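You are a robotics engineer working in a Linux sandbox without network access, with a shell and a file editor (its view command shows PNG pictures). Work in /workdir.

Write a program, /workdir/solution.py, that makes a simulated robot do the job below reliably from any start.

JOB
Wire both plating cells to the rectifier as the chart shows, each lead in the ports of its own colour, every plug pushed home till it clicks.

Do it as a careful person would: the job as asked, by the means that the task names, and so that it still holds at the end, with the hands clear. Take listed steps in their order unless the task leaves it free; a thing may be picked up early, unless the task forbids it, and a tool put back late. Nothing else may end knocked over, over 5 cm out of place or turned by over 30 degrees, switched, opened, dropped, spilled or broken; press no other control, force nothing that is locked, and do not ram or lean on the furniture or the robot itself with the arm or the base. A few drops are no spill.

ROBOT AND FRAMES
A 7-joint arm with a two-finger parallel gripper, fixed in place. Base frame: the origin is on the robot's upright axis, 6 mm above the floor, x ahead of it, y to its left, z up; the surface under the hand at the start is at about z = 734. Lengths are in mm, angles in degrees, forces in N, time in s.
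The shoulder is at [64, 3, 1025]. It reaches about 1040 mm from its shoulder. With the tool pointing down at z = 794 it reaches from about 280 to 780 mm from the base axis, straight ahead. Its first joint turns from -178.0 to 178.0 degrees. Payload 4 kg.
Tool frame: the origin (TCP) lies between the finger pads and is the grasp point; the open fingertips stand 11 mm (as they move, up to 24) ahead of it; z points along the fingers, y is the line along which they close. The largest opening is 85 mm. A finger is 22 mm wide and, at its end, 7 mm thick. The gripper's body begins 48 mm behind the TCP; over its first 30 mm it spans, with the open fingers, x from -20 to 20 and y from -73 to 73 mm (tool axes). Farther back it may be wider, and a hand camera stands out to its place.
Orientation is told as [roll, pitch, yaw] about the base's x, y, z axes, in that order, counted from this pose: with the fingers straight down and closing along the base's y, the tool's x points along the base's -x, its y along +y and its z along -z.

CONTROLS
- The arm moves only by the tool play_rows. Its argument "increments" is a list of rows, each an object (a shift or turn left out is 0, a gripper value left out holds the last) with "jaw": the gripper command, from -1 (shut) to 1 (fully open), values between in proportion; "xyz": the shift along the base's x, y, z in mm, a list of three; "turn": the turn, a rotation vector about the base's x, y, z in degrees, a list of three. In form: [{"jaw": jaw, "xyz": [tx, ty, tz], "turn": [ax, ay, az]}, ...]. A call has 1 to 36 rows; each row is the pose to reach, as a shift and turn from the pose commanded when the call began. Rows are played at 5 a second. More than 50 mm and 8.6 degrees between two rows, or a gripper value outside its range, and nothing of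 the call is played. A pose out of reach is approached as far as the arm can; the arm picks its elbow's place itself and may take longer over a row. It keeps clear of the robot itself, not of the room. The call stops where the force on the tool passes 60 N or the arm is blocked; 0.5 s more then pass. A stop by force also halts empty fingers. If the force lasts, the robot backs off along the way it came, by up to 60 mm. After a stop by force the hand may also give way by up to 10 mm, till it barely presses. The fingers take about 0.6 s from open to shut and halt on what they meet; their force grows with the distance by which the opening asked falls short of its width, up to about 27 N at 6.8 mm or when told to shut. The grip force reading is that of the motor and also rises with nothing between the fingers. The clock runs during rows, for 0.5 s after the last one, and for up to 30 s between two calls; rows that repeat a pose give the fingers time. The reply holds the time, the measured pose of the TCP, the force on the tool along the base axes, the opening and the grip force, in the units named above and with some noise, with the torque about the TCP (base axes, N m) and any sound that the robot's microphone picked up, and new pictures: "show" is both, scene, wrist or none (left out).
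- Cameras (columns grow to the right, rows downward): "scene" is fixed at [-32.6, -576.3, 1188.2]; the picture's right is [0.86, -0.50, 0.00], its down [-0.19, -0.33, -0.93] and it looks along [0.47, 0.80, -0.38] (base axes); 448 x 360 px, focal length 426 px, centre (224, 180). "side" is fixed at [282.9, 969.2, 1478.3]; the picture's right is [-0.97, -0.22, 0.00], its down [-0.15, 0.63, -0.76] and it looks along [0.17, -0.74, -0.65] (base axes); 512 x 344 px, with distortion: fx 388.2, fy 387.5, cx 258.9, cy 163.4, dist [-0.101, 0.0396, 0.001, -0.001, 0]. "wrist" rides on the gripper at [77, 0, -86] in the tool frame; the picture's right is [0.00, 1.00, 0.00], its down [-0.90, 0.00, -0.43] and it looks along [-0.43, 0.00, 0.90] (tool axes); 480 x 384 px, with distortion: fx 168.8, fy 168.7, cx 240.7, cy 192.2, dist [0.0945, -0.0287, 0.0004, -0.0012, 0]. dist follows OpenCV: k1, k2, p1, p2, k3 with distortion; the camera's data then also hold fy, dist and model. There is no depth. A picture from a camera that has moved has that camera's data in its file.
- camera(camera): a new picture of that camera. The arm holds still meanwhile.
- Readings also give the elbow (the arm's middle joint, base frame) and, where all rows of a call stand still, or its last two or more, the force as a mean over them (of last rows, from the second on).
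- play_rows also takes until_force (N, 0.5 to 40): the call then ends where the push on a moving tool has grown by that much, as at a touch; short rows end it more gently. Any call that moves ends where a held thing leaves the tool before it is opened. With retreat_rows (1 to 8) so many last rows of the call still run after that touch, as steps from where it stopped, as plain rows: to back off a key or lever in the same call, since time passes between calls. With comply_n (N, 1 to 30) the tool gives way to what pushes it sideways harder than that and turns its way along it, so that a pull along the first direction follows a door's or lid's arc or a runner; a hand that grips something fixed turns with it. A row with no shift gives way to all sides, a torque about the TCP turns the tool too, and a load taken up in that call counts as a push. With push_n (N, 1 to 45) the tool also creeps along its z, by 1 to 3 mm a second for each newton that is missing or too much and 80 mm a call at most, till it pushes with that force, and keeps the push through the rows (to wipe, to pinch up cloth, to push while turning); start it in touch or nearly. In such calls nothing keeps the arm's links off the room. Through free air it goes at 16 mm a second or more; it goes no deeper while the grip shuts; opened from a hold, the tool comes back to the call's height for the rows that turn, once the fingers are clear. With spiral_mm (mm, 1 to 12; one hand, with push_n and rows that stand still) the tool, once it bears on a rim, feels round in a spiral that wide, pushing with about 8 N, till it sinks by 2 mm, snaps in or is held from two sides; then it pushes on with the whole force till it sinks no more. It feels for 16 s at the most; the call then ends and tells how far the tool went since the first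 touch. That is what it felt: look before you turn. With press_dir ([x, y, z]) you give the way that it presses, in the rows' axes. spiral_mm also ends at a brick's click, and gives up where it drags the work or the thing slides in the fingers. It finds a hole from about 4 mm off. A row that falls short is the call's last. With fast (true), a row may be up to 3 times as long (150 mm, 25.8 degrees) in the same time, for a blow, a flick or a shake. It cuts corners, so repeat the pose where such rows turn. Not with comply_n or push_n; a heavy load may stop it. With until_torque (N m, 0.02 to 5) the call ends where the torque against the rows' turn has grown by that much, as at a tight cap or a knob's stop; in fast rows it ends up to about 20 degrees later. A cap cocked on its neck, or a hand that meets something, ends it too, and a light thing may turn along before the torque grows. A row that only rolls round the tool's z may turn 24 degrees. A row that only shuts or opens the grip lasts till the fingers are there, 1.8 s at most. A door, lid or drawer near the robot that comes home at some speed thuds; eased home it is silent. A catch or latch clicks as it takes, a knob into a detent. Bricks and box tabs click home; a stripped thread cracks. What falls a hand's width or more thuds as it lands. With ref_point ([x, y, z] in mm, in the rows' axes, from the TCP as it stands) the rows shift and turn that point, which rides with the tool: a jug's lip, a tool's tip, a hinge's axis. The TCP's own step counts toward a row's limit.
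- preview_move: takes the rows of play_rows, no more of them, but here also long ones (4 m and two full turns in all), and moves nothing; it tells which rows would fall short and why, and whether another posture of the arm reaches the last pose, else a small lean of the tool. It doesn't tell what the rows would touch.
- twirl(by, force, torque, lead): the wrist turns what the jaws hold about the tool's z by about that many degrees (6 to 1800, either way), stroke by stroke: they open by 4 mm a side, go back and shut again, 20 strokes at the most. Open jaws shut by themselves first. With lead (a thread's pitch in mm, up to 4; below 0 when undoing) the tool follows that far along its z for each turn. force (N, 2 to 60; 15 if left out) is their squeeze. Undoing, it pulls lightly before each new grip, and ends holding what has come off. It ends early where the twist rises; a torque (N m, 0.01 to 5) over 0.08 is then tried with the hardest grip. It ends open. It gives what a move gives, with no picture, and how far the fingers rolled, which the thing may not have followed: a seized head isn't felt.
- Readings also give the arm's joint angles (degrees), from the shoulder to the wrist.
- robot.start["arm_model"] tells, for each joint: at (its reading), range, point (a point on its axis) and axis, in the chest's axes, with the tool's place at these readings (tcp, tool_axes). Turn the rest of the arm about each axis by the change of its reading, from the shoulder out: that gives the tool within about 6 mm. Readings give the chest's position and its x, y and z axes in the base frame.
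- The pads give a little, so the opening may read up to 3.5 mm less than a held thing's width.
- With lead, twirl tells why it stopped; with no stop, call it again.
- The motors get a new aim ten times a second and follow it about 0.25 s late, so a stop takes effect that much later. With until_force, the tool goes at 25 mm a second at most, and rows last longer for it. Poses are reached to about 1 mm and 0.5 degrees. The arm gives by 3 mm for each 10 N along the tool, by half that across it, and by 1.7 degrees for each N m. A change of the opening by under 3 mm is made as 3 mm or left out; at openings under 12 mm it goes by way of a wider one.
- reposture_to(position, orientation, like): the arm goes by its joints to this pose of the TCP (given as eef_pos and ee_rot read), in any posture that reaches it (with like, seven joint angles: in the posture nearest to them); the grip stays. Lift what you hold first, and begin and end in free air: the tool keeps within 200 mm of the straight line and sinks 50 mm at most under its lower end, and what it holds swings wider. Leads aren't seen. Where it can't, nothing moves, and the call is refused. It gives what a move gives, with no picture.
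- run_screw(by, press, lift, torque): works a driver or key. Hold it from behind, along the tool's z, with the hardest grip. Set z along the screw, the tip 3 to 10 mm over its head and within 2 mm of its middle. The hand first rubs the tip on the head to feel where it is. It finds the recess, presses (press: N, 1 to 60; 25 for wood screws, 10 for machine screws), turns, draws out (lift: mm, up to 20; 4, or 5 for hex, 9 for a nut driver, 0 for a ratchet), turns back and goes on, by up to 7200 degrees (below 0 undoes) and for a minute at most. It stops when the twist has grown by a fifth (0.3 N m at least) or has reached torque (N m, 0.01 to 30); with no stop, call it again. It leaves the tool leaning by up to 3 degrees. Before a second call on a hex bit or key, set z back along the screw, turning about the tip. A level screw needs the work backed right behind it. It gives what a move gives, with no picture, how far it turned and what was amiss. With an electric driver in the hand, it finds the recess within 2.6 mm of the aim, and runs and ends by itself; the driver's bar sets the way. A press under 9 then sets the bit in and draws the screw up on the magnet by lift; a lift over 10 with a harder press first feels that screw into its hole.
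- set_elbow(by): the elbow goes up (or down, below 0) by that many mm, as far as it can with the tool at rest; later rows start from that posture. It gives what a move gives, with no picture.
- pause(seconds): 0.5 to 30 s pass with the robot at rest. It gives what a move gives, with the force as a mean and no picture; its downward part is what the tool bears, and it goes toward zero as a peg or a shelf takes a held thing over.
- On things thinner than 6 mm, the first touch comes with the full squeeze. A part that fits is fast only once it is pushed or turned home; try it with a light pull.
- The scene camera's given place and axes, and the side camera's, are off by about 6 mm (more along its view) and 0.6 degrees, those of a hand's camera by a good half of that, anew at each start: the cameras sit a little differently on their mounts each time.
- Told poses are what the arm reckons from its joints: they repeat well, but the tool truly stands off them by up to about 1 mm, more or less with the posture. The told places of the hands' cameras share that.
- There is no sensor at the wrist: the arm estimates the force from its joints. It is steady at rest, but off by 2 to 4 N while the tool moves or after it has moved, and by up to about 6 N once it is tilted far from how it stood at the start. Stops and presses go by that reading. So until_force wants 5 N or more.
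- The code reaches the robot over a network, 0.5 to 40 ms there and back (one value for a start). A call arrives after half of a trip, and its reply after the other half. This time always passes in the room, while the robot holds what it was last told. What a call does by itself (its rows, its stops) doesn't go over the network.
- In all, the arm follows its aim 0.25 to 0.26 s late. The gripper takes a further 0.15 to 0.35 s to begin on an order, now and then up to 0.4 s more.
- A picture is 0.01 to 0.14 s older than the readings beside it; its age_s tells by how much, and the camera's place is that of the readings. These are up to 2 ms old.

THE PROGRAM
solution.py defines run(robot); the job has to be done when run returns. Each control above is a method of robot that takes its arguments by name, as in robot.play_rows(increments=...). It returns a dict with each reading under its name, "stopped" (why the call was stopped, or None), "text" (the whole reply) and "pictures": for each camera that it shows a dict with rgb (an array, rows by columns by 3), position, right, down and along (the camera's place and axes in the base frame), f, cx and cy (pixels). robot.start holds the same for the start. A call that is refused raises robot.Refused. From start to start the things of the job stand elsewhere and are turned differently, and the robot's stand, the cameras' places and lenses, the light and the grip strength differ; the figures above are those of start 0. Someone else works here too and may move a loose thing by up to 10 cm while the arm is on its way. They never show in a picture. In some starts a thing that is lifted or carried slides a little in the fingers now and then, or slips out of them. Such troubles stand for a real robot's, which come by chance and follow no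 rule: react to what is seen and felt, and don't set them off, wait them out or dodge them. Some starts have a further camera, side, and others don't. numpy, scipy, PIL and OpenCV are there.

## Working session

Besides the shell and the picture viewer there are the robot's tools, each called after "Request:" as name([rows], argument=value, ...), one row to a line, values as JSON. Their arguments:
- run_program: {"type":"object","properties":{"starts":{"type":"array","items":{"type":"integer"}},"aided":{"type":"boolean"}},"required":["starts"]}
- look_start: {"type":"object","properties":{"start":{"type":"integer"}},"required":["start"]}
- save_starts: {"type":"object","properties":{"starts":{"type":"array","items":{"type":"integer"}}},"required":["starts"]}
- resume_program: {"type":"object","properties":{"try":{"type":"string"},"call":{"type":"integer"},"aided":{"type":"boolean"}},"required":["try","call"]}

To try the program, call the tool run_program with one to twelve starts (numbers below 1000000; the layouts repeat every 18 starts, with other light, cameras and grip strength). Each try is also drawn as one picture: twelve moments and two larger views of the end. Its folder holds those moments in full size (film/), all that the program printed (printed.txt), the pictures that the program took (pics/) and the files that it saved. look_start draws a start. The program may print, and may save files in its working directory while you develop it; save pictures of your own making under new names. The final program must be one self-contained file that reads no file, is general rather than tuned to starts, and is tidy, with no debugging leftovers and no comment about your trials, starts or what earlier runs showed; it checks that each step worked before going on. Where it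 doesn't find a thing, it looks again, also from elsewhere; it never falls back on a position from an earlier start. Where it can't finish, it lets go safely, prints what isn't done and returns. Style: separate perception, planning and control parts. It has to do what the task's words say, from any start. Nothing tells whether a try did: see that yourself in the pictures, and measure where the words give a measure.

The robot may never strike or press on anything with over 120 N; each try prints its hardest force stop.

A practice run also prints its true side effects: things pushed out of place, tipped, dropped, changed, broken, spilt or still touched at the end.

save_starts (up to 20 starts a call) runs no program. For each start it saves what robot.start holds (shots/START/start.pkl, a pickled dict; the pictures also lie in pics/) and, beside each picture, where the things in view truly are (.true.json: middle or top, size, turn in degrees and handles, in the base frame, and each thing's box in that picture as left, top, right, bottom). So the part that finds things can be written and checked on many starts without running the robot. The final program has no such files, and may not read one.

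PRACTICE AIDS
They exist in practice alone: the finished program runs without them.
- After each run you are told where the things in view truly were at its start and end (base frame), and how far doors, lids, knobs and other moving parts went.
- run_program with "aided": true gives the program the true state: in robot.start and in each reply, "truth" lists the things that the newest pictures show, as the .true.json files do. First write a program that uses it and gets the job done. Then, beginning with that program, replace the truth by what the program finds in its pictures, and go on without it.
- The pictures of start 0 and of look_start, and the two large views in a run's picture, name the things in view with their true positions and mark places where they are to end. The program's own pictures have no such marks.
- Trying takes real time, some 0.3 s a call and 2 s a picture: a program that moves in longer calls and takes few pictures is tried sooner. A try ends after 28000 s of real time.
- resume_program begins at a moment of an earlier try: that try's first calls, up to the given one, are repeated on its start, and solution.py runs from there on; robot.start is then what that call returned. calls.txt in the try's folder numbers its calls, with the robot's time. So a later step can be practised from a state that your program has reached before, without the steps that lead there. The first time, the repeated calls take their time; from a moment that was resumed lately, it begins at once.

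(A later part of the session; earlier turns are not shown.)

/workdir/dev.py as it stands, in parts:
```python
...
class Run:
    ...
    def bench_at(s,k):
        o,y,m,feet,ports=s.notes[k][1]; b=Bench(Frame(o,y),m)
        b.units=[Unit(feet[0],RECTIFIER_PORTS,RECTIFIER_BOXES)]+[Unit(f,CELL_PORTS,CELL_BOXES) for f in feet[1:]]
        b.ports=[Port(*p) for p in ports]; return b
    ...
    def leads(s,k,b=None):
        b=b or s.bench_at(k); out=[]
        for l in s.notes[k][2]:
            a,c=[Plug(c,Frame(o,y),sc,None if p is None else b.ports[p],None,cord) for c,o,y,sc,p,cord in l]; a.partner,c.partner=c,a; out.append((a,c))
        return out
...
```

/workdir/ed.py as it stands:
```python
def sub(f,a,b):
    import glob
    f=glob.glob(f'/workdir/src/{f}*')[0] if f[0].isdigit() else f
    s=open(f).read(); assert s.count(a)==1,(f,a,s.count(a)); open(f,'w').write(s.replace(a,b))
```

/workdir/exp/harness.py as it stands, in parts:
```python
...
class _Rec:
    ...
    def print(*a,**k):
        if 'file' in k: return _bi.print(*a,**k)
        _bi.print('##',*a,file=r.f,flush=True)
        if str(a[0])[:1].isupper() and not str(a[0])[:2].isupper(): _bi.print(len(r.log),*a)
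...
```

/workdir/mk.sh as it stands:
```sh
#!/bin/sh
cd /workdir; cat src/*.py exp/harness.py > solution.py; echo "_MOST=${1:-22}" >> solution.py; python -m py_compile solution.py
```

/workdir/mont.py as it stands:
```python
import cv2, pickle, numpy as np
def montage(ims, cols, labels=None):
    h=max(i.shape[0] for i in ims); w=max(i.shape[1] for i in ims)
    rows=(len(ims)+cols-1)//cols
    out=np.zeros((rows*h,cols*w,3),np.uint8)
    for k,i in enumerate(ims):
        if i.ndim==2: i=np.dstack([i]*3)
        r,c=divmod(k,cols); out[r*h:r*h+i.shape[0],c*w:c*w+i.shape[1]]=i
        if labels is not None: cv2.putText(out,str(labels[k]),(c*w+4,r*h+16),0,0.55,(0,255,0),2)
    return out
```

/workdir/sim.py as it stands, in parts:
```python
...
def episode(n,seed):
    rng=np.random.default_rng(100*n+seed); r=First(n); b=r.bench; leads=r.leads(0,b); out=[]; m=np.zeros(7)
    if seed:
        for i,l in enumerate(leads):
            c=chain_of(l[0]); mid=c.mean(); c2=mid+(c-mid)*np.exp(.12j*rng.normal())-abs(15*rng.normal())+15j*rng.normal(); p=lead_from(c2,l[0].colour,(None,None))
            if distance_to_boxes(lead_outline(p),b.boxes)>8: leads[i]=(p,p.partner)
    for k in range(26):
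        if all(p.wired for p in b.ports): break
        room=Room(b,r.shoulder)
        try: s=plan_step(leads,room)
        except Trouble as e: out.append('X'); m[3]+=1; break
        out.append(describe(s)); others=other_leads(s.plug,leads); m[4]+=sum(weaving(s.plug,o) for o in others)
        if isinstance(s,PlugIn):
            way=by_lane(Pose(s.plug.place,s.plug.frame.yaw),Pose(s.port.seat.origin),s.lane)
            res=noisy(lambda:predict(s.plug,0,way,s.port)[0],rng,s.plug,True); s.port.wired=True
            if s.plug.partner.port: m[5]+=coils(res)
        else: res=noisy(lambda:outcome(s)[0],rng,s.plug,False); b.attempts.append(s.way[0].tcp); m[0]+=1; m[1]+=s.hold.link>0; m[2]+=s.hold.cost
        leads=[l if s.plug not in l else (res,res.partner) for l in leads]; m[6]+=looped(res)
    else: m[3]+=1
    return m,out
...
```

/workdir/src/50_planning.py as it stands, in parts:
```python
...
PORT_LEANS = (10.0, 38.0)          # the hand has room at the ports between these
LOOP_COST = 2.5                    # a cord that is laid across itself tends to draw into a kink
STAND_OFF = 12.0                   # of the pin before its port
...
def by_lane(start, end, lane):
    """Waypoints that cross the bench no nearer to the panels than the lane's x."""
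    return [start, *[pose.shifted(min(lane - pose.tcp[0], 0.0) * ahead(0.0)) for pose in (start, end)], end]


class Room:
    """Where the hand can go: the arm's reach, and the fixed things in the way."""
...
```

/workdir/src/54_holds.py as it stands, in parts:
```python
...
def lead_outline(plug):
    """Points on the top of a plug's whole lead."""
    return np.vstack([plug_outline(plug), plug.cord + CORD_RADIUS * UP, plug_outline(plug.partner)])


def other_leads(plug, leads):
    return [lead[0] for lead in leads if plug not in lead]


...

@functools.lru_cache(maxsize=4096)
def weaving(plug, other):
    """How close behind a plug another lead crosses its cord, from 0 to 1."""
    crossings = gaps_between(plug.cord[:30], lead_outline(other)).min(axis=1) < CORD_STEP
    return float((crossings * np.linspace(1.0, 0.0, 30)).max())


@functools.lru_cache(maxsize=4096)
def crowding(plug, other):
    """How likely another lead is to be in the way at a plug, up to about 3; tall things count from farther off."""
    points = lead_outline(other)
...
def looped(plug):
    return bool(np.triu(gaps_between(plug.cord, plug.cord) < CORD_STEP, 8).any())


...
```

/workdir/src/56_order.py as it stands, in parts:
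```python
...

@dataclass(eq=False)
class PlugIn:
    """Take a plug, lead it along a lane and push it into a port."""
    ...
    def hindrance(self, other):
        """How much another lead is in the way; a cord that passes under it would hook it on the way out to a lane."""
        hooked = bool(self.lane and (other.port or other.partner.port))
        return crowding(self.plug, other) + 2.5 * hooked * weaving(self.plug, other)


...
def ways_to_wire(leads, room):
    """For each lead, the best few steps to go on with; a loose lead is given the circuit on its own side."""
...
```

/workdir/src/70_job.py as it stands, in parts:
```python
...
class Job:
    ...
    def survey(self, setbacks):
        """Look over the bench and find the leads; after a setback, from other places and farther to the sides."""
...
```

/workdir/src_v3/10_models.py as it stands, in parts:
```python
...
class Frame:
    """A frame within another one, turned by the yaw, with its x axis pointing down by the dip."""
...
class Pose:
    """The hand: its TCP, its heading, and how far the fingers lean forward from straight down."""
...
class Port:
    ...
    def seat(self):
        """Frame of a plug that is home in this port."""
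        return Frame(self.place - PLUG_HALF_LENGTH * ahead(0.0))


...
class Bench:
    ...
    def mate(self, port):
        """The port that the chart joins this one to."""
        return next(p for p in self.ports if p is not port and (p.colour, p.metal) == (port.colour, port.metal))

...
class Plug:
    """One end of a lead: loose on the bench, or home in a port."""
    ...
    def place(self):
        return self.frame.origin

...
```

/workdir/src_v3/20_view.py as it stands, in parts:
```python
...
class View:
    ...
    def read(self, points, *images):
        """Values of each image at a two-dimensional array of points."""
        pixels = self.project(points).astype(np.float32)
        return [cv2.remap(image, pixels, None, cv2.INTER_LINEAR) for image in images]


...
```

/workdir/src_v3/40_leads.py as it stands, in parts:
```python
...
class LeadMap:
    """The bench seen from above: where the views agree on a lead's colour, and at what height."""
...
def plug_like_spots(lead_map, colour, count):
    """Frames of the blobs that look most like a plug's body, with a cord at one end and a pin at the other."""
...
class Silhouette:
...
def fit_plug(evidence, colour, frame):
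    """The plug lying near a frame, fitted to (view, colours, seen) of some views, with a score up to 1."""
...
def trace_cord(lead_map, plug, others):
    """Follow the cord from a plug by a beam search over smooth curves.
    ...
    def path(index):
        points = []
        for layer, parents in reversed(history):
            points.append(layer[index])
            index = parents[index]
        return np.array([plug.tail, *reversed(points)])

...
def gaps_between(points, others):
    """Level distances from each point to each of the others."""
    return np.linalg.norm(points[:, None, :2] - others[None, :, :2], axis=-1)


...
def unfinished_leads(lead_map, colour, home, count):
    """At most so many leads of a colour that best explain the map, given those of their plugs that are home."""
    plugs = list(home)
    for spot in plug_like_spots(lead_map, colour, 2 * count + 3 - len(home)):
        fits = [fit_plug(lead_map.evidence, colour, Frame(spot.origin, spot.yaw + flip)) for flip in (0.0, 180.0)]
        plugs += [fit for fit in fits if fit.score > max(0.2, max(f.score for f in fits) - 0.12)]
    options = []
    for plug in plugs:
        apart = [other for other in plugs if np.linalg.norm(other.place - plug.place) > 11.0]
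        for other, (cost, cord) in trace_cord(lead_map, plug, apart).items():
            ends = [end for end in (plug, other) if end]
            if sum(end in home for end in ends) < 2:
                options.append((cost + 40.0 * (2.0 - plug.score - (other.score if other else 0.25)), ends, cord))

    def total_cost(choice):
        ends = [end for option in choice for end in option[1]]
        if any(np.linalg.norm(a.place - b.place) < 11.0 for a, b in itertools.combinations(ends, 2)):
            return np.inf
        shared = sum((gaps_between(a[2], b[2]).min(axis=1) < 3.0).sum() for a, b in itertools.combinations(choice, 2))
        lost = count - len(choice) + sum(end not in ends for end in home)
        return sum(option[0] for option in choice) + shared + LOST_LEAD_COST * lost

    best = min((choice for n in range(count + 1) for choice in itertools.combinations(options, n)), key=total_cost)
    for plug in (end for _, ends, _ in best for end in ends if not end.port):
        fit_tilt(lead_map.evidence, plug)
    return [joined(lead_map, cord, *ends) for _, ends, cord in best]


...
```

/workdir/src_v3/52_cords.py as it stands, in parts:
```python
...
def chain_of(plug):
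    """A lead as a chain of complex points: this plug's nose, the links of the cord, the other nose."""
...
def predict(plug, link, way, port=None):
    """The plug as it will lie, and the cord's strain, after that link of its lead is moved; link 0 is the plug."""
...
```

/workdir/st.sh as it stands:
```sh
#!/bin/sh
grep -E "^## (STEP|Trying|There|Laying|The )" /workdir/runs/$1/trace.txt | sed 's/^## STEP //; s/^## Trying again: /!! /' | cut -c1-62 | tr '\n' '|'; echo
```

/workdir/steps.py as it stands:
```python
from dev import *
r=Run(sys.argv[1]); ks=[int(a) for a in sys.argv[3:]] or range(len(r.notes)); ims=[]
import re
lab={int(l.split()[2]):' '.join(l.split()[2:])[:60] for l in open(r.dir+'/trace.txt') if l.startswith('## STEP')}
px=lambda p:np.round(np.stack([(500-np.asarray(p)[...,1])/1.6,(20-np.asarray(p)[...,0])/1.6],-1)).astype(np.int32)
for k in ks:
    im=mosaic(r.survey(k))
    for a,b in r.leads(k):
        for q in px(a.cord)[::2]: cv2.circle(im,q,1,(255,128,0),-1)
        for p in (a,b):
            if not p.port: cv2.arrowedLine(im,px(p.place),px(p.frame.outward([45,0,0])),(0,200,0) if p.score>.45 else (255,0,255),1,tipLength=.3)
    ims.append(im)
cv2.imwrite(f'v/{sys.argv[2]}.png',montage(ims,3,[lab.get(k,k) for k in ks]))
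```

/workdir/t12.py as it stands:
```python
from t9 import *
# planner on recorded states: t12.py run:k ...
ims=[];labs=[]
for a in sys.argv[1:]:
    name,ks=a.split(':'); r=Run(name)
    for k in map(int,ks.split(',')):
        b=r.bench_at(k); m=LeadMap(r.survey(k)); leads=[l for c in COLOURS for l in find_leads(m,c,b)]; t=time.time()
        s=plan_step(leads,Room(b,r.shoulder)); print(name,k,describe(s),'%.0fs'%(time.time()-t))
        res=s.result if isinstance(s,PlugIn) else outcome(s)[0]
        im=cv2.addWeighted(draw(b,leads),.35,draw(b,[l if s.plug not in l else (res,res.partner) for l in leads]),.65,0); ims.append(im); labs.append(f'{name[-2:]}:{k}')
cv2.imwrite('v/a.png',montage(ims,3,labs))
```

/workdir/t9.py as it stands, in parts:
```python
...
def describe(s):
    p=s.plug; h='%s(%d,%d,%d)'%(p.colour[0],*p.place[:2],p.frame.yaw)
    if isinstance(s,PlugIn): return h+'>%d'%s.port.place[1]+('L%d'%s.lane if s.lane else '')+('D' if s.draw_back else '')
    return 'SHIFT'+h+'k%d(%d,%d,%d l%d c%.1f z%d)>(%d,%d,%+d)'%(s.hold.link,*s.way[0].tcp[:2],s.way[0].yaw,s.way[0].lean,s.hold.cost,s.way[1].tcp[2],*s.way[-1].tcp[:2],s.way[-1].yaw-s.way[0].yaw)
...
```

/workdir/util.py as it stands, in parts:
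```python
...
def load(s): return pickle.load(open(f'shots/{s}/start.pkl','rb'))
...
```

View /workdir/v/a.png

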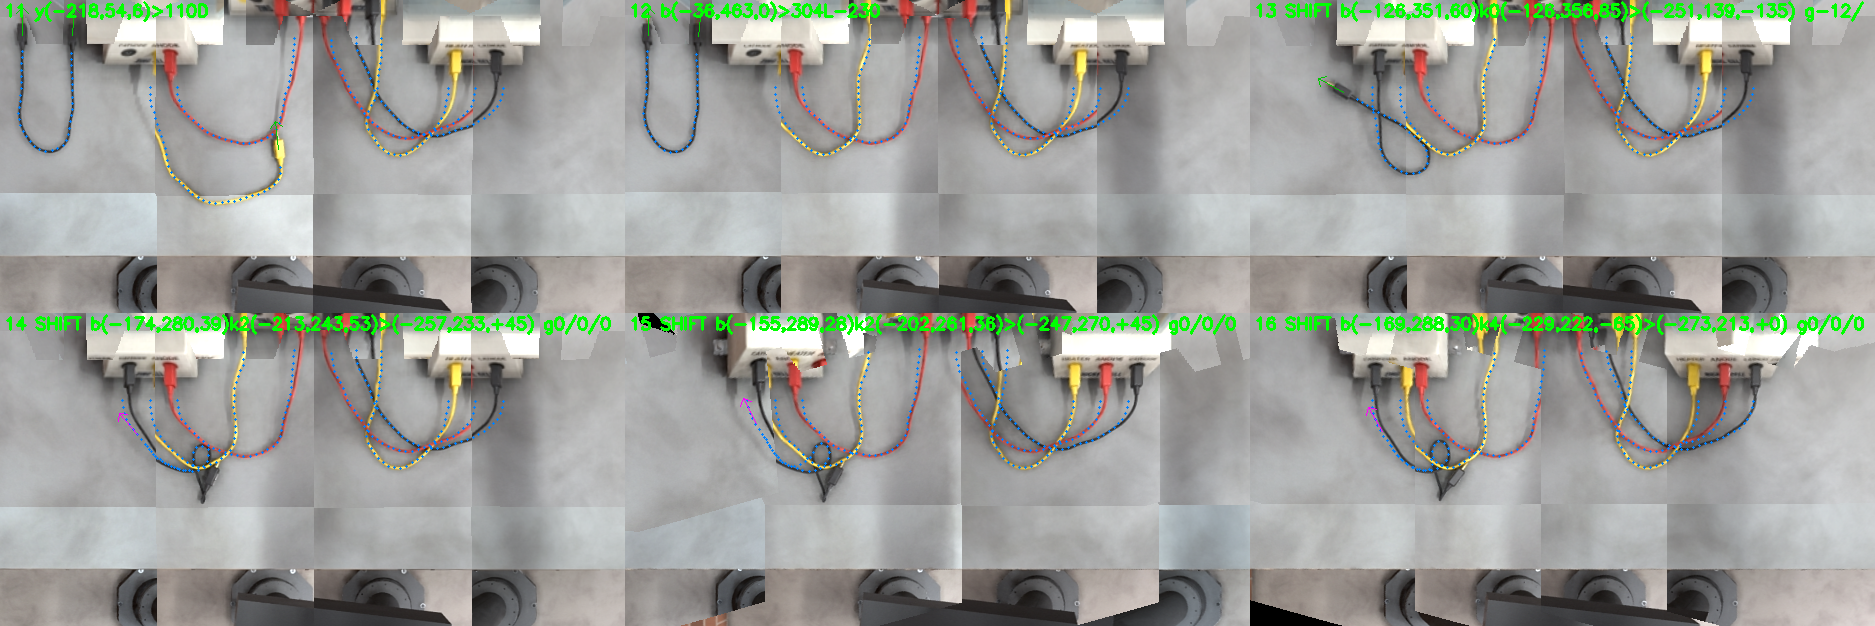

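View /workdir/runs/024_start138/film.png

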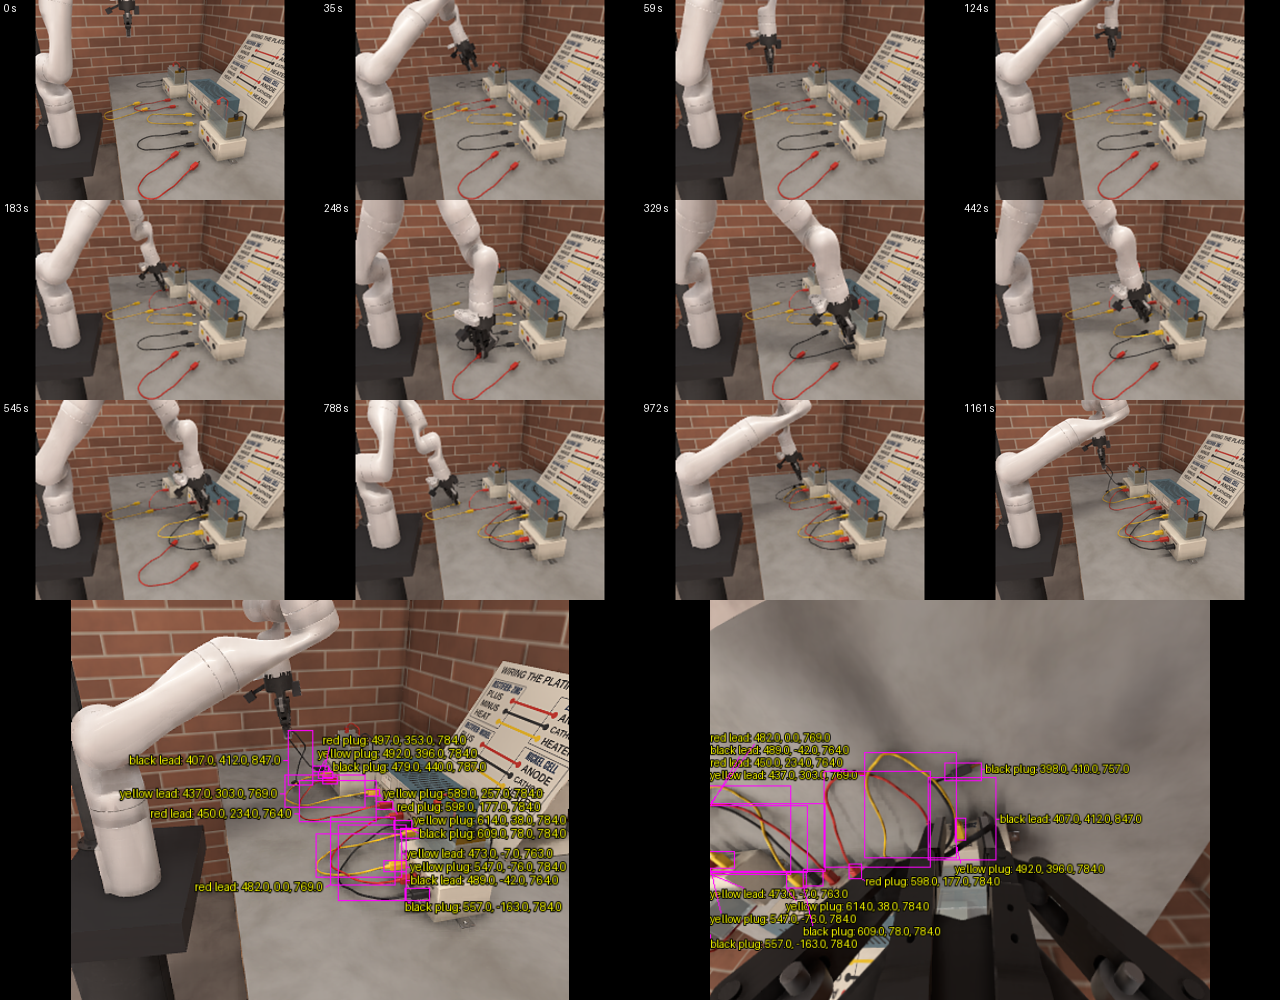

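```bash
cd /workdir && cat mkres.py; ls exp; cat > t36.py <<'E'
from t9 import *
r=Run('024_start138'); k=12
b=r.bench_at(k); leads=r.leads(k,b); room=Room(b,r.shoulder)
for l,st in ways_to_wire(leads,room).items():
    for s in st: print(describe(s),round(s.cost,1),round(s.then[0].cost,1),looped(s.result),[round(sum(x.hindrance(o) for o in other_leads(s.plug,leads)),1) for x in (s,s.then[0])])
for name,k in (('024_start138',14),('024_start138',16),('023_start84',15),('023_start102',7)):
    r=Run(name); b=r.bench_at(k); m=LeadMap(r.survey(k)); colour='black'
    home=[Plug(colour,p.seat,port=p) for p in b.ports if p.wired and p.colour==colour and not b.mate(p).wired]
    plugs=list(home)
    for spot in plug_like_spots(m,colour,6):
        fits=[fit_plug(m.evidence,colour,Frame(spot.origin,spot.yaw+f)) for f in (0,180)]; print('  ',[(f.place[:2].round(),round(f.frame.yaw),round(float(f.score),2)) for f in fits]) if max(f.score for f in fits)>.1 else 0
        plugs+=[f for f in fits if f.score>.2]
    for o,(c,cord) in trace_cord(m,home[0],plugs[1:]).items():
        if c<200: print(name,k,o and (o.place[:2].round(),round(o.frame.yaw)),round(c,1),'overlap',np.triu(gaps_between(cord,cord)<3,8).any(axis=0).sum())
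E
python t36.py; python steps.py 024_start124 a 0 1 2 3 5 6 8 10 12; ./st.sh 024_start124 | cut -c1-1500;  ./st.sh 024_start106
```

```text
import pickle,sys,subprocess,numpy as np
subprocess.run(['./mk.sh',sys.argv[1]])
T={}
for a in sys.argv[2:]:
    d,k=a.split(':'); n=pickle.load(open(f'runs/{d}/notes.pkl','rb'))[int(k)]; L=pickle.load(open(f'runs/{d}/log.pkl','rb'))
    o,y,m,feet,ports=n[1]; call=n[0]-2; print(d,'resume at',call,L[call][0])
    T[L[call][2]['t']]=(o.tolist(),float(y),m.tolist(),[f.tolist() for f in feet],[(p[0].tolist(),*p[1:]) for p in ports],L[0][2]['arm_model']['point'][1])
open('solution.py','a').write(f'''
_T={T!r}
def _run(robot):
    o,y,m,feet,ports,sh=_T[min(_T,key=lambda t:abs(t-robot.start['t']))]
    robot.start['arm_model']={{'point':[0,sh]}}
    job=Job(robot); b=job.bench; b.frame,b.mount=Frame(np.array(o),y),np.array(m)
    b.units=[Unit(np.array(feet[0]),RECTIFIER_PORTS,RECTIFIER_BOXES)]+[Unit(np.array(f),CELL_PORTS,CELL_BOXES) for f in feet[1:]]
    b.ports=[Port(np.array(p[0]),*p[1:],p[-1]) for p in ports]; job.arm.clicks=sum(p.wired for p in b.ports)
    job.wire(); job.withdraw(); job.report()
''')
base.py
e1.py
e10.py
e2.py
e3.py
e4.py
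fault.py
harness.py
src_v1
src_v2
b(-36,382,-4)>70L-230 3.9 1.3 False [0.0, 0.2]
b(-36,382,-4)>304 2.7 3.0 False [0.0, 0.0]
b(-36,463,0)>304L-230 4.7 1.4 True [0.0, 0.0]
   [(array([-244.,  171.]), -21, 0.47), (array([-241.,  171.]), 165, 0.24)]
   [(array([ -60., -177.]), -163, 0.77), (array([ -58., -177.]), 27, 0.4)]
   [(array([-191., -206.]), 103, 0.58), (array([-193., -195.]), -85, 0.22)]
   [(array([ 24., 147.]), 174, 0.33), (array([ 23., 146.]), 20, 0.26)]
   [(array([-92., 293.]), -148, 0.57), (array([-93., 293.]), 37, 0.24)]
   [(array([-450.,  -55.]), 78, 0.29), (array([-451.,  -58.]), -98, 0.27)]
024_start138 14 (array([-244.,  171.]), -21) 32.7 overlap 1
024_start138 14 (array([-241.,  171.]), 165) 40.8 overlap 1
024_start138 14 (array([-93., 293.]), 37) 99.8 overlap 18
024_start138 14 None 15.3 overlap 17
   [(array([-191., -207.]), 105, 0.58), (array([-191., -208.]), -76, 0.27)]
   [(array([-246.,  184.]), -29, 0.44), (array([-240.,  180.]), 149, 0.22)]
   [(array([-227.,  213.]), -89, 0.4), (array([-225.,  201.]), 103, 0.26)]
   [(array([ 22., 157.]), -147, 0.5), (array([ 22., 155.]), 45, 0.23)]
   [(array([ -62., -178.]), 30, 0.34), (array([ -58., -176.]), -159, 0.33)]
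   [(array([-458., -120.]), 82, 0.31), (array([-460., -138.]), -96, 0.3)]
024_start138 16 (array([-246.,  184.]), -29) 27.1 overlap 1
024_start138 16 (array([-240.,  180.]), 149) 38.7 overlap 1
024_start138 16 (array([-227.,  213.]), -89) 44.0 overlap 1
024_start138 16 (array([-225.,  201.]), 103) 48.3 overlap 1
024_start138 16 None 15.7 overlap 17
   [(array([ -59., -178.]), -164, 0.78), (array([ -59., -178.]), 32, 0.41)]
   [(array([-237.,  159.]), -27, 0.47), (array([-240.,  160.]), 164, 0.26)]
   [(array([-453.,  -60.]), -96, 0.36), (array([-451.,  -44.]), 81, 0.37)]
   [(array([ 25., 149.]), 175, 0.49), (array([ 28., 148.]), 11, 0.31)]
   [(array([ 45., 150.]), 9, 0.12), (array([ 44., 150.]), 176, 0.09)]
   [(array([-445.,    6.]), 82, 0.43), (array([-446.,   -2.]), -96, 0.37)]
023_start84 15 (array([-237.,  159.]), -27) 66.5 overlap 0
023_start84 15 (array([-240.,  160.]), 164) 50.8 overlap 0
023_start84 15 None 13.7 overlap 16
   [(array([-127., -153.]), -7, 0.77), (array([-129., -152.]), 180, 0.33)]
   [(array([-134., -235.]), -6, 0.78), (array([-135., -235.]), 171, 0.34)]
   [(array([-399.,   86.]), 86, 0.45), (array([-398.,   91.]), -95, 0.23)]
   [(array([-192.,  349.]), 75, 0.56), (array([-195.,  344.]), -98, 0.24)]
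   [(array([-462., -184.]), 86, 0.31), (array([-463., -191.]), -95, 0.29)]
   [(array([-431.,   53.]), 63, 0.43), (array([-437.,   41.]), -107, 0.22)]
023_start102 7 None 35.3 overlap 12
0 b(-161,-192,-18)>-303L-230|1 y(-115,-71,30)>-215|2 SHIFT b(-124,-193,20)k0(-145,-201,20)>(-150,-156,+0) g12/0/1|!! the fingers came down on something.|3 SHIFT b(-119,-198,17)k3(-192,-209,7)>(-229,-183,+45) g0/0/0|!! the lead could not be moved: stopped in row 3: the held thi|4 SHIFT b(-118,-197,9)k0(-151,-202,9)>(-156,-158,+0) g38/0/1|!! the fingers came down on something.|5 SHIFT b(-120,-200,12)k0(-147,-206,12)>(-156,-121,+0) g25/0/1|!! the fingers came down on something.|6 SHIFT b(-118,-200,16)k2(-171,-211,22)>(-208,-184,+45) g0/0/0|!! the lead could not be moved: stopped in row 7: the force on|7 b(-125,-182,33)>-70 g36/-9/1|!! the fingers came down on something.|8 SHIFT b(-122,-194,23)k0(-153,-208,23)>(-158,-163,+0) g38/0/1|!! the fingers came down on something.|9 SHIFT b(-120,-195,22)k2(-173,-207,13)>(-209,-181,+45) g0/0/0|!! the lead could not be moved: stopped in row 5: the force on|10 SHIFT b(-120,-199,6)k3(-191,-219,9)>(-235,-209,+45) g0/0/0|!! the lead could not be moved: stopped in row 8: the force on|11 SHIFT b(-122,-201,9)k4(-214,-218,14)>(-320,-294,+0) g0/0/0|12 SHIFT y(-386,-218,134)k0(-386,-218,-45)>(-219,-33,-45) g0/0|13 y(-219,-35,68)>-110|14 SHIFT y(-57,139,2)k0(-83,138,2)>(-119,111,+0) g38/0/1|15 y(-88,112,-19)>260|16 SHIFT r(-160,87,-9)k0(-160,87,-9)>(-134,168,+45) g0/0/5|17 r(-158,196,23)>216|18 y(-56,62,-25)>110|19 r(-105,167,23)>30|20 b(-94,347,18)>70L-230 g36/-4/1|21 b(-182,319,79)>304|22 SHIFT b(-178,-222,-36)k0(-167,-230,-36)>(-203,-256,+0) g12/|23
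0 y(-57,139,3)>260 g36/-4/1|1 SHIFT r(-160,88,-7)k0(-160,88,-7)>(-134,169,+45) g0/0/5|2 y(-52,61,-22)>110|3 b(-160,-192,-18)>-303L-230|4 r(-137,167,40)>30|5 r(-155,197,47)>216|6 y(-116,-72,28)>-215|7 b(-126,-182,29)>-70 g36/-4/1|8 y(-146,-11,35)>-110|9 r(-159,-347,13)>-30L-300|10 r(-243,-275,-101)>-259|11 b(-94,346,18)>70L-230 g36/-4/1|12 b(-183,321,80)>304|
```

View /workdir/v/a.png

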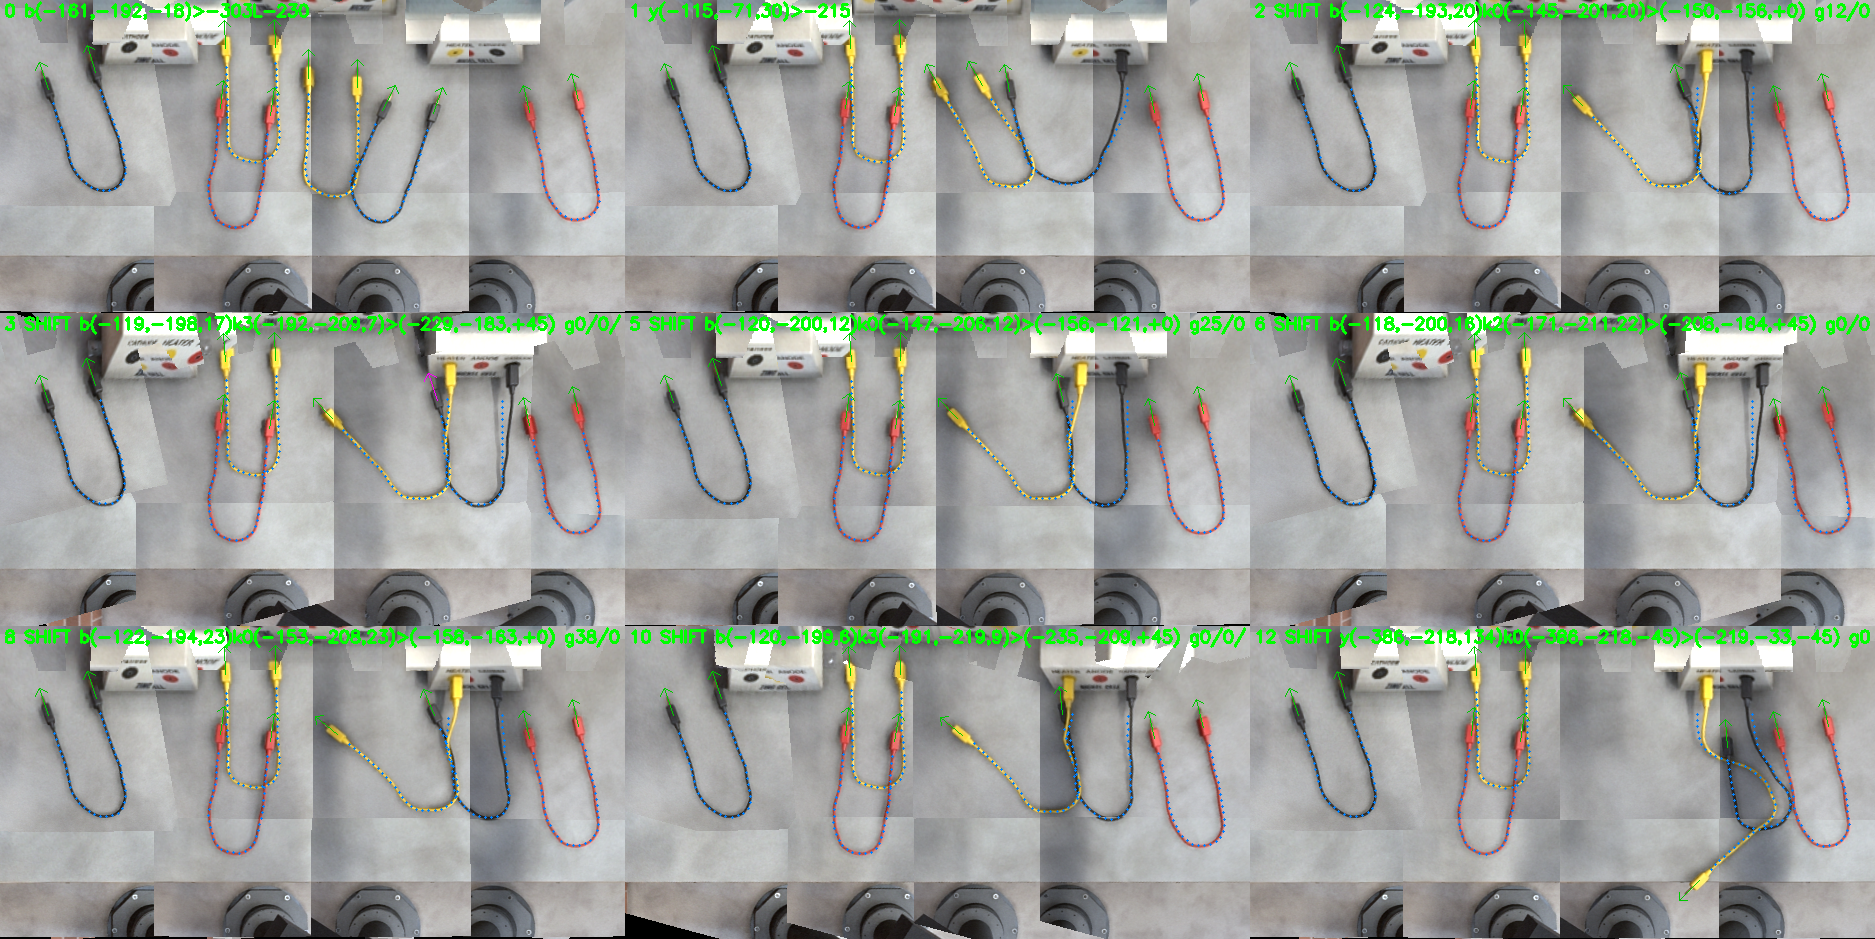

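```bash
cd /workdir && cat > t37.py <<'E'
from dev import *
import os,re
rows=[]
for d in sorted(glob.glob('runs/0[12][0-9]_start*')):
    n=os.path.basename(d)
    if n[:3] not in('013','014','016','023','024') or not os.path.exists(d+'/notes.pkl'): continue
    r=Run.__new__(Run); r.notes=pickle.load(open(d+'/notes.pkl','rb')); T=open(d+'/trace.txt').read().split('## STEP ')[1:]
    for t in T:
        m=re.match(r'(\d+) ([rby])\((-?\d+),(-?\d+),-?\d+\)>(-?\d+)(?:L(-\d+))?',t)
        if not m or 'Trying' in t or int(m[1])+1>=len(r.notes): continue
        k=int(m[1]); b=r.bench_at(k); leads=r.leads(k,b); nxt=r.leads(k+1)
        plug=min((p for l in leads for p in l if p.colour[0]==m[2]),key=lambda p:np.hypot(p.place[0]-int(m[3]),p.place[1]-int(m[4])))
        port=min(b.ports,key=lambda p:abs(p.place[1]-int(m[5]))); lane=float(m[6] or 0)
        way=by_lane(Pose(plug.place,plug.frame.yaw),Pose(port.seat.origin),lane); res=predict(plug,0,way,port)[0]
        for l in leads:
            if plug in l or (l[0].port and l[1].port): continue
            mv=max(min(np.linalg.norm(p.place-q.place) for L in nxt for q in L if q.colour==p.colour) for p in l if not p.port)
            rows.append((n,k,plug,res,way,l[0],mv))
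import dev; dev.rows=rows
def flat(p):
    c=chain_of(p); c=np.interp(np.linspace(0,1,81),np.linspace(0,1,len(c)),c); return np.column_stack([c.real,c.imag])
F=[]
for n,k,plug,res,way,o,mv in rows:
    a,b=flat(plug),flat(res); d=np.linalg.norm(a-b,axis=1); O=lead_outline(o)
    touch=(d*(gaps_between(a,O).min(axis=1)<6)).max()
    sw=0
    for t in np.linspace(0,1,21):
        hit=gaps_between(a+t*(b-a),O).min(axis=1)<6; hit[:28]=False; sw=max(sw,(d*(1-t)*hit).max())
    F.append((touch,sw,mv,bool(o.port or o.partner.port)))
    if mv>30: print(n,k,plug.colour[0],o.colour[0],'half' if F[-1][3] else '',np.round(F[-1][:3]))
F=np.array(F)
for nm,c in (('touch',0),('sweep',1)):
    for lo,hi in ((-1,0),(0,30),(30,60),(60,100),(100,150),(150,999)):
        s=(F[:,c]>lo)&(F[:,c]<=hi)&((F[:,0]==0)|(c==0)); print(nm,lo,hi,s.sum(),'mean',F[s,2].mean().round(1) if s.any() else '','>30:',(F[s,2]>30).sum())
E
python t37.py
```

```text
013_start39 4 r b half [285. 221. 170.]
013_start39 5 r b half [52. 52. 40.]
013_start39 7 b r half [169. 134.  47.]
013_start39 12 y b  [94. 94. 58.]
013_start40 6 r y half [50.  0. 63.]
013_start43 2 r y  [76. 76. 64.]
013_start43 6 r b half [  0. 139. 115.]
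013_start51 4 y r  [91. 91. 52.]
013_start51 9 r b half [235. 178. 126.]
013_start52 5 y b half [65. 41. 62.]
013_start53 3 y b  [228. 228. 125.]
013_start53 4 r y  [113. 113.  44.]
013_start53 7 y b  [ 0.  0. 41.]
013_start53 10 y b  [ 0.  0. 41.]
013_start53 12 r b  [ 0.  0. 40.]
014_start54 8 y b  [185. 185.  41.]
014_start55 3 y b half [45. 49. 30.]
014_start55 7 r y  [187. 187.  50.]
014_start55 8 r y  [45. 45. 38.]
014_start58 6 r y half [68.  0. 71.]
014_start61 1 r y  [106. 106.  65.]
014_start61 6 r b half [182. 182. 148.]
014_start61 8 b y  [186. 172.  50.]
014_start62 5 r y  [81. 81. 49.]
014_start63 2 r y  [126. 126.  81.]
014_start65 2 y b half [116.  49.  81.]
014_start65 12 r y half [58. 58. 40.]
014_start66 1 r y  [60. 60. 43.]
014_start66 5 b r  [128. 128.  85.]
014_start70 1 y b half [73. 41. 75.]
023_start102 0 r y  [113. 113.  31.]
023_start102 28 b r  [128. 128.  85.]
023_start107 3 y b  [234. 234. 147.]
023_start107 4 r b  [ 0. 17. 97.]
023_start107 4 r y  [113. 113.  31.]
023_start107 5 r b  [ 0.  0. 51.]
023_start107 6 r b  [ 0.  0. 95.]
023_start107 8 b b  [ 0.  0. 55.]
023_start107 9 y b  [ 0.  0. 96.]
023_start80 5 r y  [81. 81. 50.]
023_start81 2 r y  [125. 125.  82.]
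023_start81 3 r y  [33. 33. 32.]
023_start83 12 r y half [42. 42. 35.]
023_start84 0 r y  [113. 113.  35.]
023_start84 1 r y  [63. 63. 47.]
023_start84 5 b r  [128. 128.  83.]
023_start88 1 y b half [66. 38. 67.]
023_start94 8 r y  [68.  0. 73.]
023_start97 1 r y  [107. 107.  64.]
023_start97 5 r b half [  0. 148.  37.]
023_start97 8 b y  [154. 154.  77.]
023_start97 9 y b  [ 0. 33. 57.]
023_start97 10 y b  [186. 186.  58.]
024_start105 6 y r  [101. 101.  52.]
024_start105 8 r b half [  0. 160.  37.]
024_start106 6 y b half [69. 38. 65.]
024_start112 6 r y half [62.  0. 67.]
024_start120 5 b r  [128. 128.  86.]
024_start124 1 y b half [73. 44. 79.]
024_start125 6 r y  [161. 161.  30.]
024_start138 0 r y  [113. 113.  33.]
024_start138 5 b r  [128. 128.  81.]
024_start143 6 r y  [162. 162.  30.]
024_start90 5 y b  [185. 185.  39.]
024_start96 5 y r  [82. 51. 60.]
touch -1 0 1304 mean 1.3 >30: 12
touch 0 30 26 mean 0.6 >30: 0
touch 30 60 50 mean 13.0 >30: 8
touch 60 100 58 mean 19.5 >30: 15
touch 100 150 67 mean 22.4 >30: 16
touch 150 999 56 mean 23.2 >30: 14
sweep -1 0 1209 mean 1.1 >30: 7
sweep 0 30 20 mean 7.5 >30: 1
sweep 30 60 24 mean 3.3 >30: 1
sweep 60 100 25 mean 0.9 >30: 0
sweep 100 150 23 mean 7.1 >30: 2
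sweep 150 999 3 mean 13.3 >30: 1
```

```bash
cd /workdir && python - <<'E'
from ed import sub
sub('50','LOOP_COST = 2.5 ','LOOP_COST = 4.0 ')
sub('54','''@functools.lru_cache(maxsize=4096)
def crowding(''','''@functools.lru_cache(maxsize=4096)
def towing(plug, result, other):
    """How far a move that leaves the plug as the result could tow another lead that touches its cord."""
    before, after = chain_of(plug), chain_of(result)
    touching = np.abs(before[:, None] - lead_outline(other) @ [1, 1j, 0]).min(axis=1) < 12.0
    return float((np.abs(after - before) * touching).max())


@functools.lru_cache(maxsize=4096)
def crowding(''')
sub('56','''        """How much another lead is in the way; a cord that passes under it would hook it on the way out to a lane."""
        hooked = bool(self.lane and (other.port or other.partner.port))
        return crowding(self.plug, other) + 2.5 * hooked * weaving(self.plug, other)
''','''        """How much another lead is in the way, gets hooked on the way out to a lane, or has its last plug towed off."""
        ends_home = bool(other.port) + bool(other.partner.port)
        cost = crowding(self.plug, other)
        if self.lane and ends_home:
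            cost += 2.5 * weaving(self.plug, other)
        if ends_home == 1:
            cost += TOW * min(towing(self.plug, self.result, other) / 60.0, 1.0)
        return cost
''')
sub('56','''@dataclass(eq=False)
class PlugIn:''','''TOW = 1.5
@dataclass(eq=False)
class PlugIn:''')
sub('40','''            if sum(end in home for end in ends) < 2:
                options.append((cost + 40.0 * (2.0 - plug.score - (other.score if other else 0.25)), ends, cord))
''','''            retraced = np.triu(gaps_between(cord, cord) < 3.0, 8).any(axis=0).sum()
            unsure = 2.0 - plug.score - (other.score if other else 0.25)
            if sum(end in home for end in ends) < 2:
                options.append((cost + 3.0 * retraced + 40.0 * unsure, ends, cord))
''')
sub('sim.py','m=np.zeros(7)','m=np.zeros(8)')
sub('sim.py','''            if s.plug.partner.port: m[5]''','''            m[7]+=sum(towing(s.plug,res,o)>40 for o in others if bool(o.port)!=bool(o.partner.port))
            if s.plug.partner.port: m[5]''')
E
(OMP_NUM_THREADS=1 python sim.py TOW=0 > /tmp/s0.txt 2>&1 & OMP_NUM_THREADS=1 python sim.py TOW=1.5 > /tmp/s1.txt 2>&1 ; wait); cat /tmp/s0.txt /tmp/s1.txt; python t12.py 024_start124:0,1 024_start138:12,14,16 023_start84:15 024_start112:6 014_start61:6 013_start39:4
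```

```text
['TOW=0'] shifts,cord,holdcost,dead,weave,coils [1.06 0.08 0.46 0.   1.78 0.06 0.19 1.86] [] 369
['TOW=1.5'] shifts,cord,holdcost,dead,weave,coils [1.69 0.08 0.54 0.   1.85 0.06 0.11 0.39] [] 463
Still running in the background as job /tmp/bash_jobs.1000/269898405787 (pid 8096).
```

View /workdir/v/a.png

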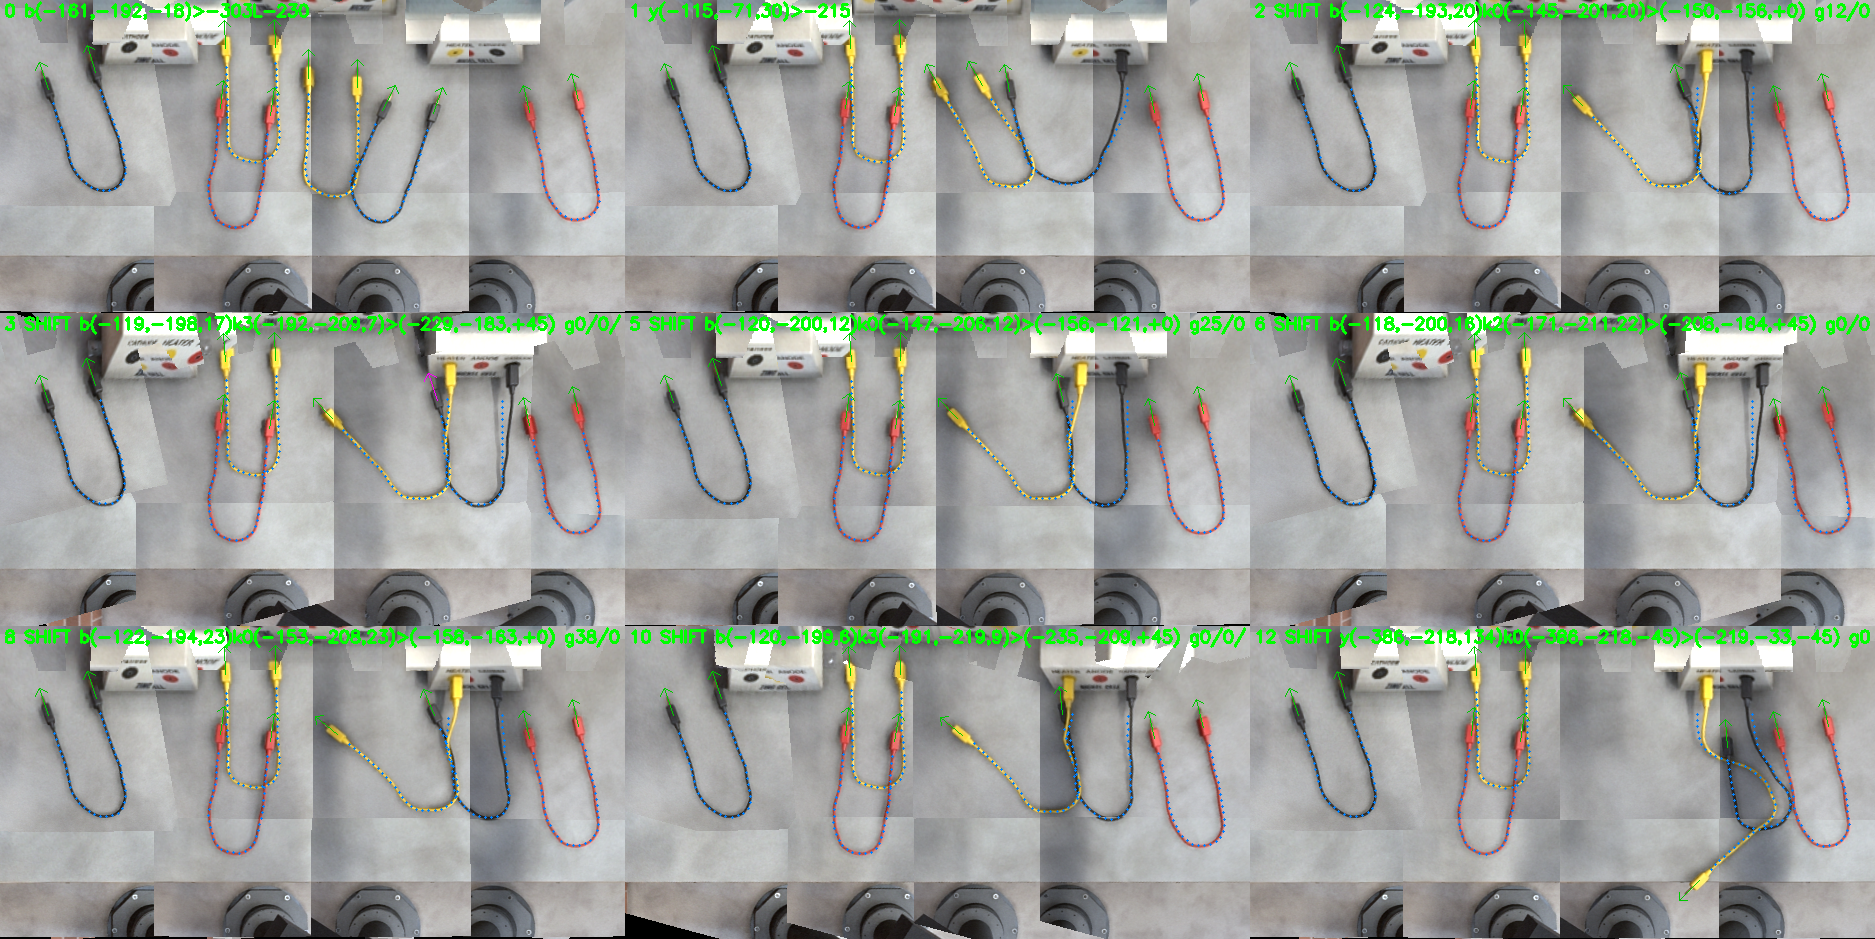

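```bash
J=/tmp/bash_jobs.1000/269898405787; for i in $(seq 100); do [ -f $J/rc ] && break; sleep 3; done; cat $J/stdout $J/stderr
```

```text
['TOW=0'] shifts,cord,holdcost,dead,weave,coils [1.06 0.08 0.46 0.   1.78 0.06 0.19 1.86] [] 369
['TOW=1.5'] shifts,cord,holdcost,dead,weave,coils [1.69 0.08 0.54 0.   1.85 0.06 0.11 0.39] [] 463
024_start124 0 b(-161,-192,-18)>-303L-230 1s
024_start124 1 SHIFTy(-115,-71,30)k0(-115,-71,30 l0 c0.1 z80)>(-101,-29,+0) 2s
024_start138 12 SHIFTb(-36,382,-4)k0(-50,390,-29 l38 c1.0 z82)>(-94,381,+0) 2s
024_start138 14 b(-245,172,-16)>70D 0s
024_start138 16 SHIFTb(-246,183,-29)k2(-249,209,4 l0 c3.4 z30)>(-209,332,+0) 1s
023_start84 15 b(-236,158,-26)>70D 0s
024_start112 6 r(-77,-43,-12)>30 0s
014_start61 6 r(-129,-350,-49)>-30 1s
013_start39 4 b(-289,-165,62)>-70 1s
```

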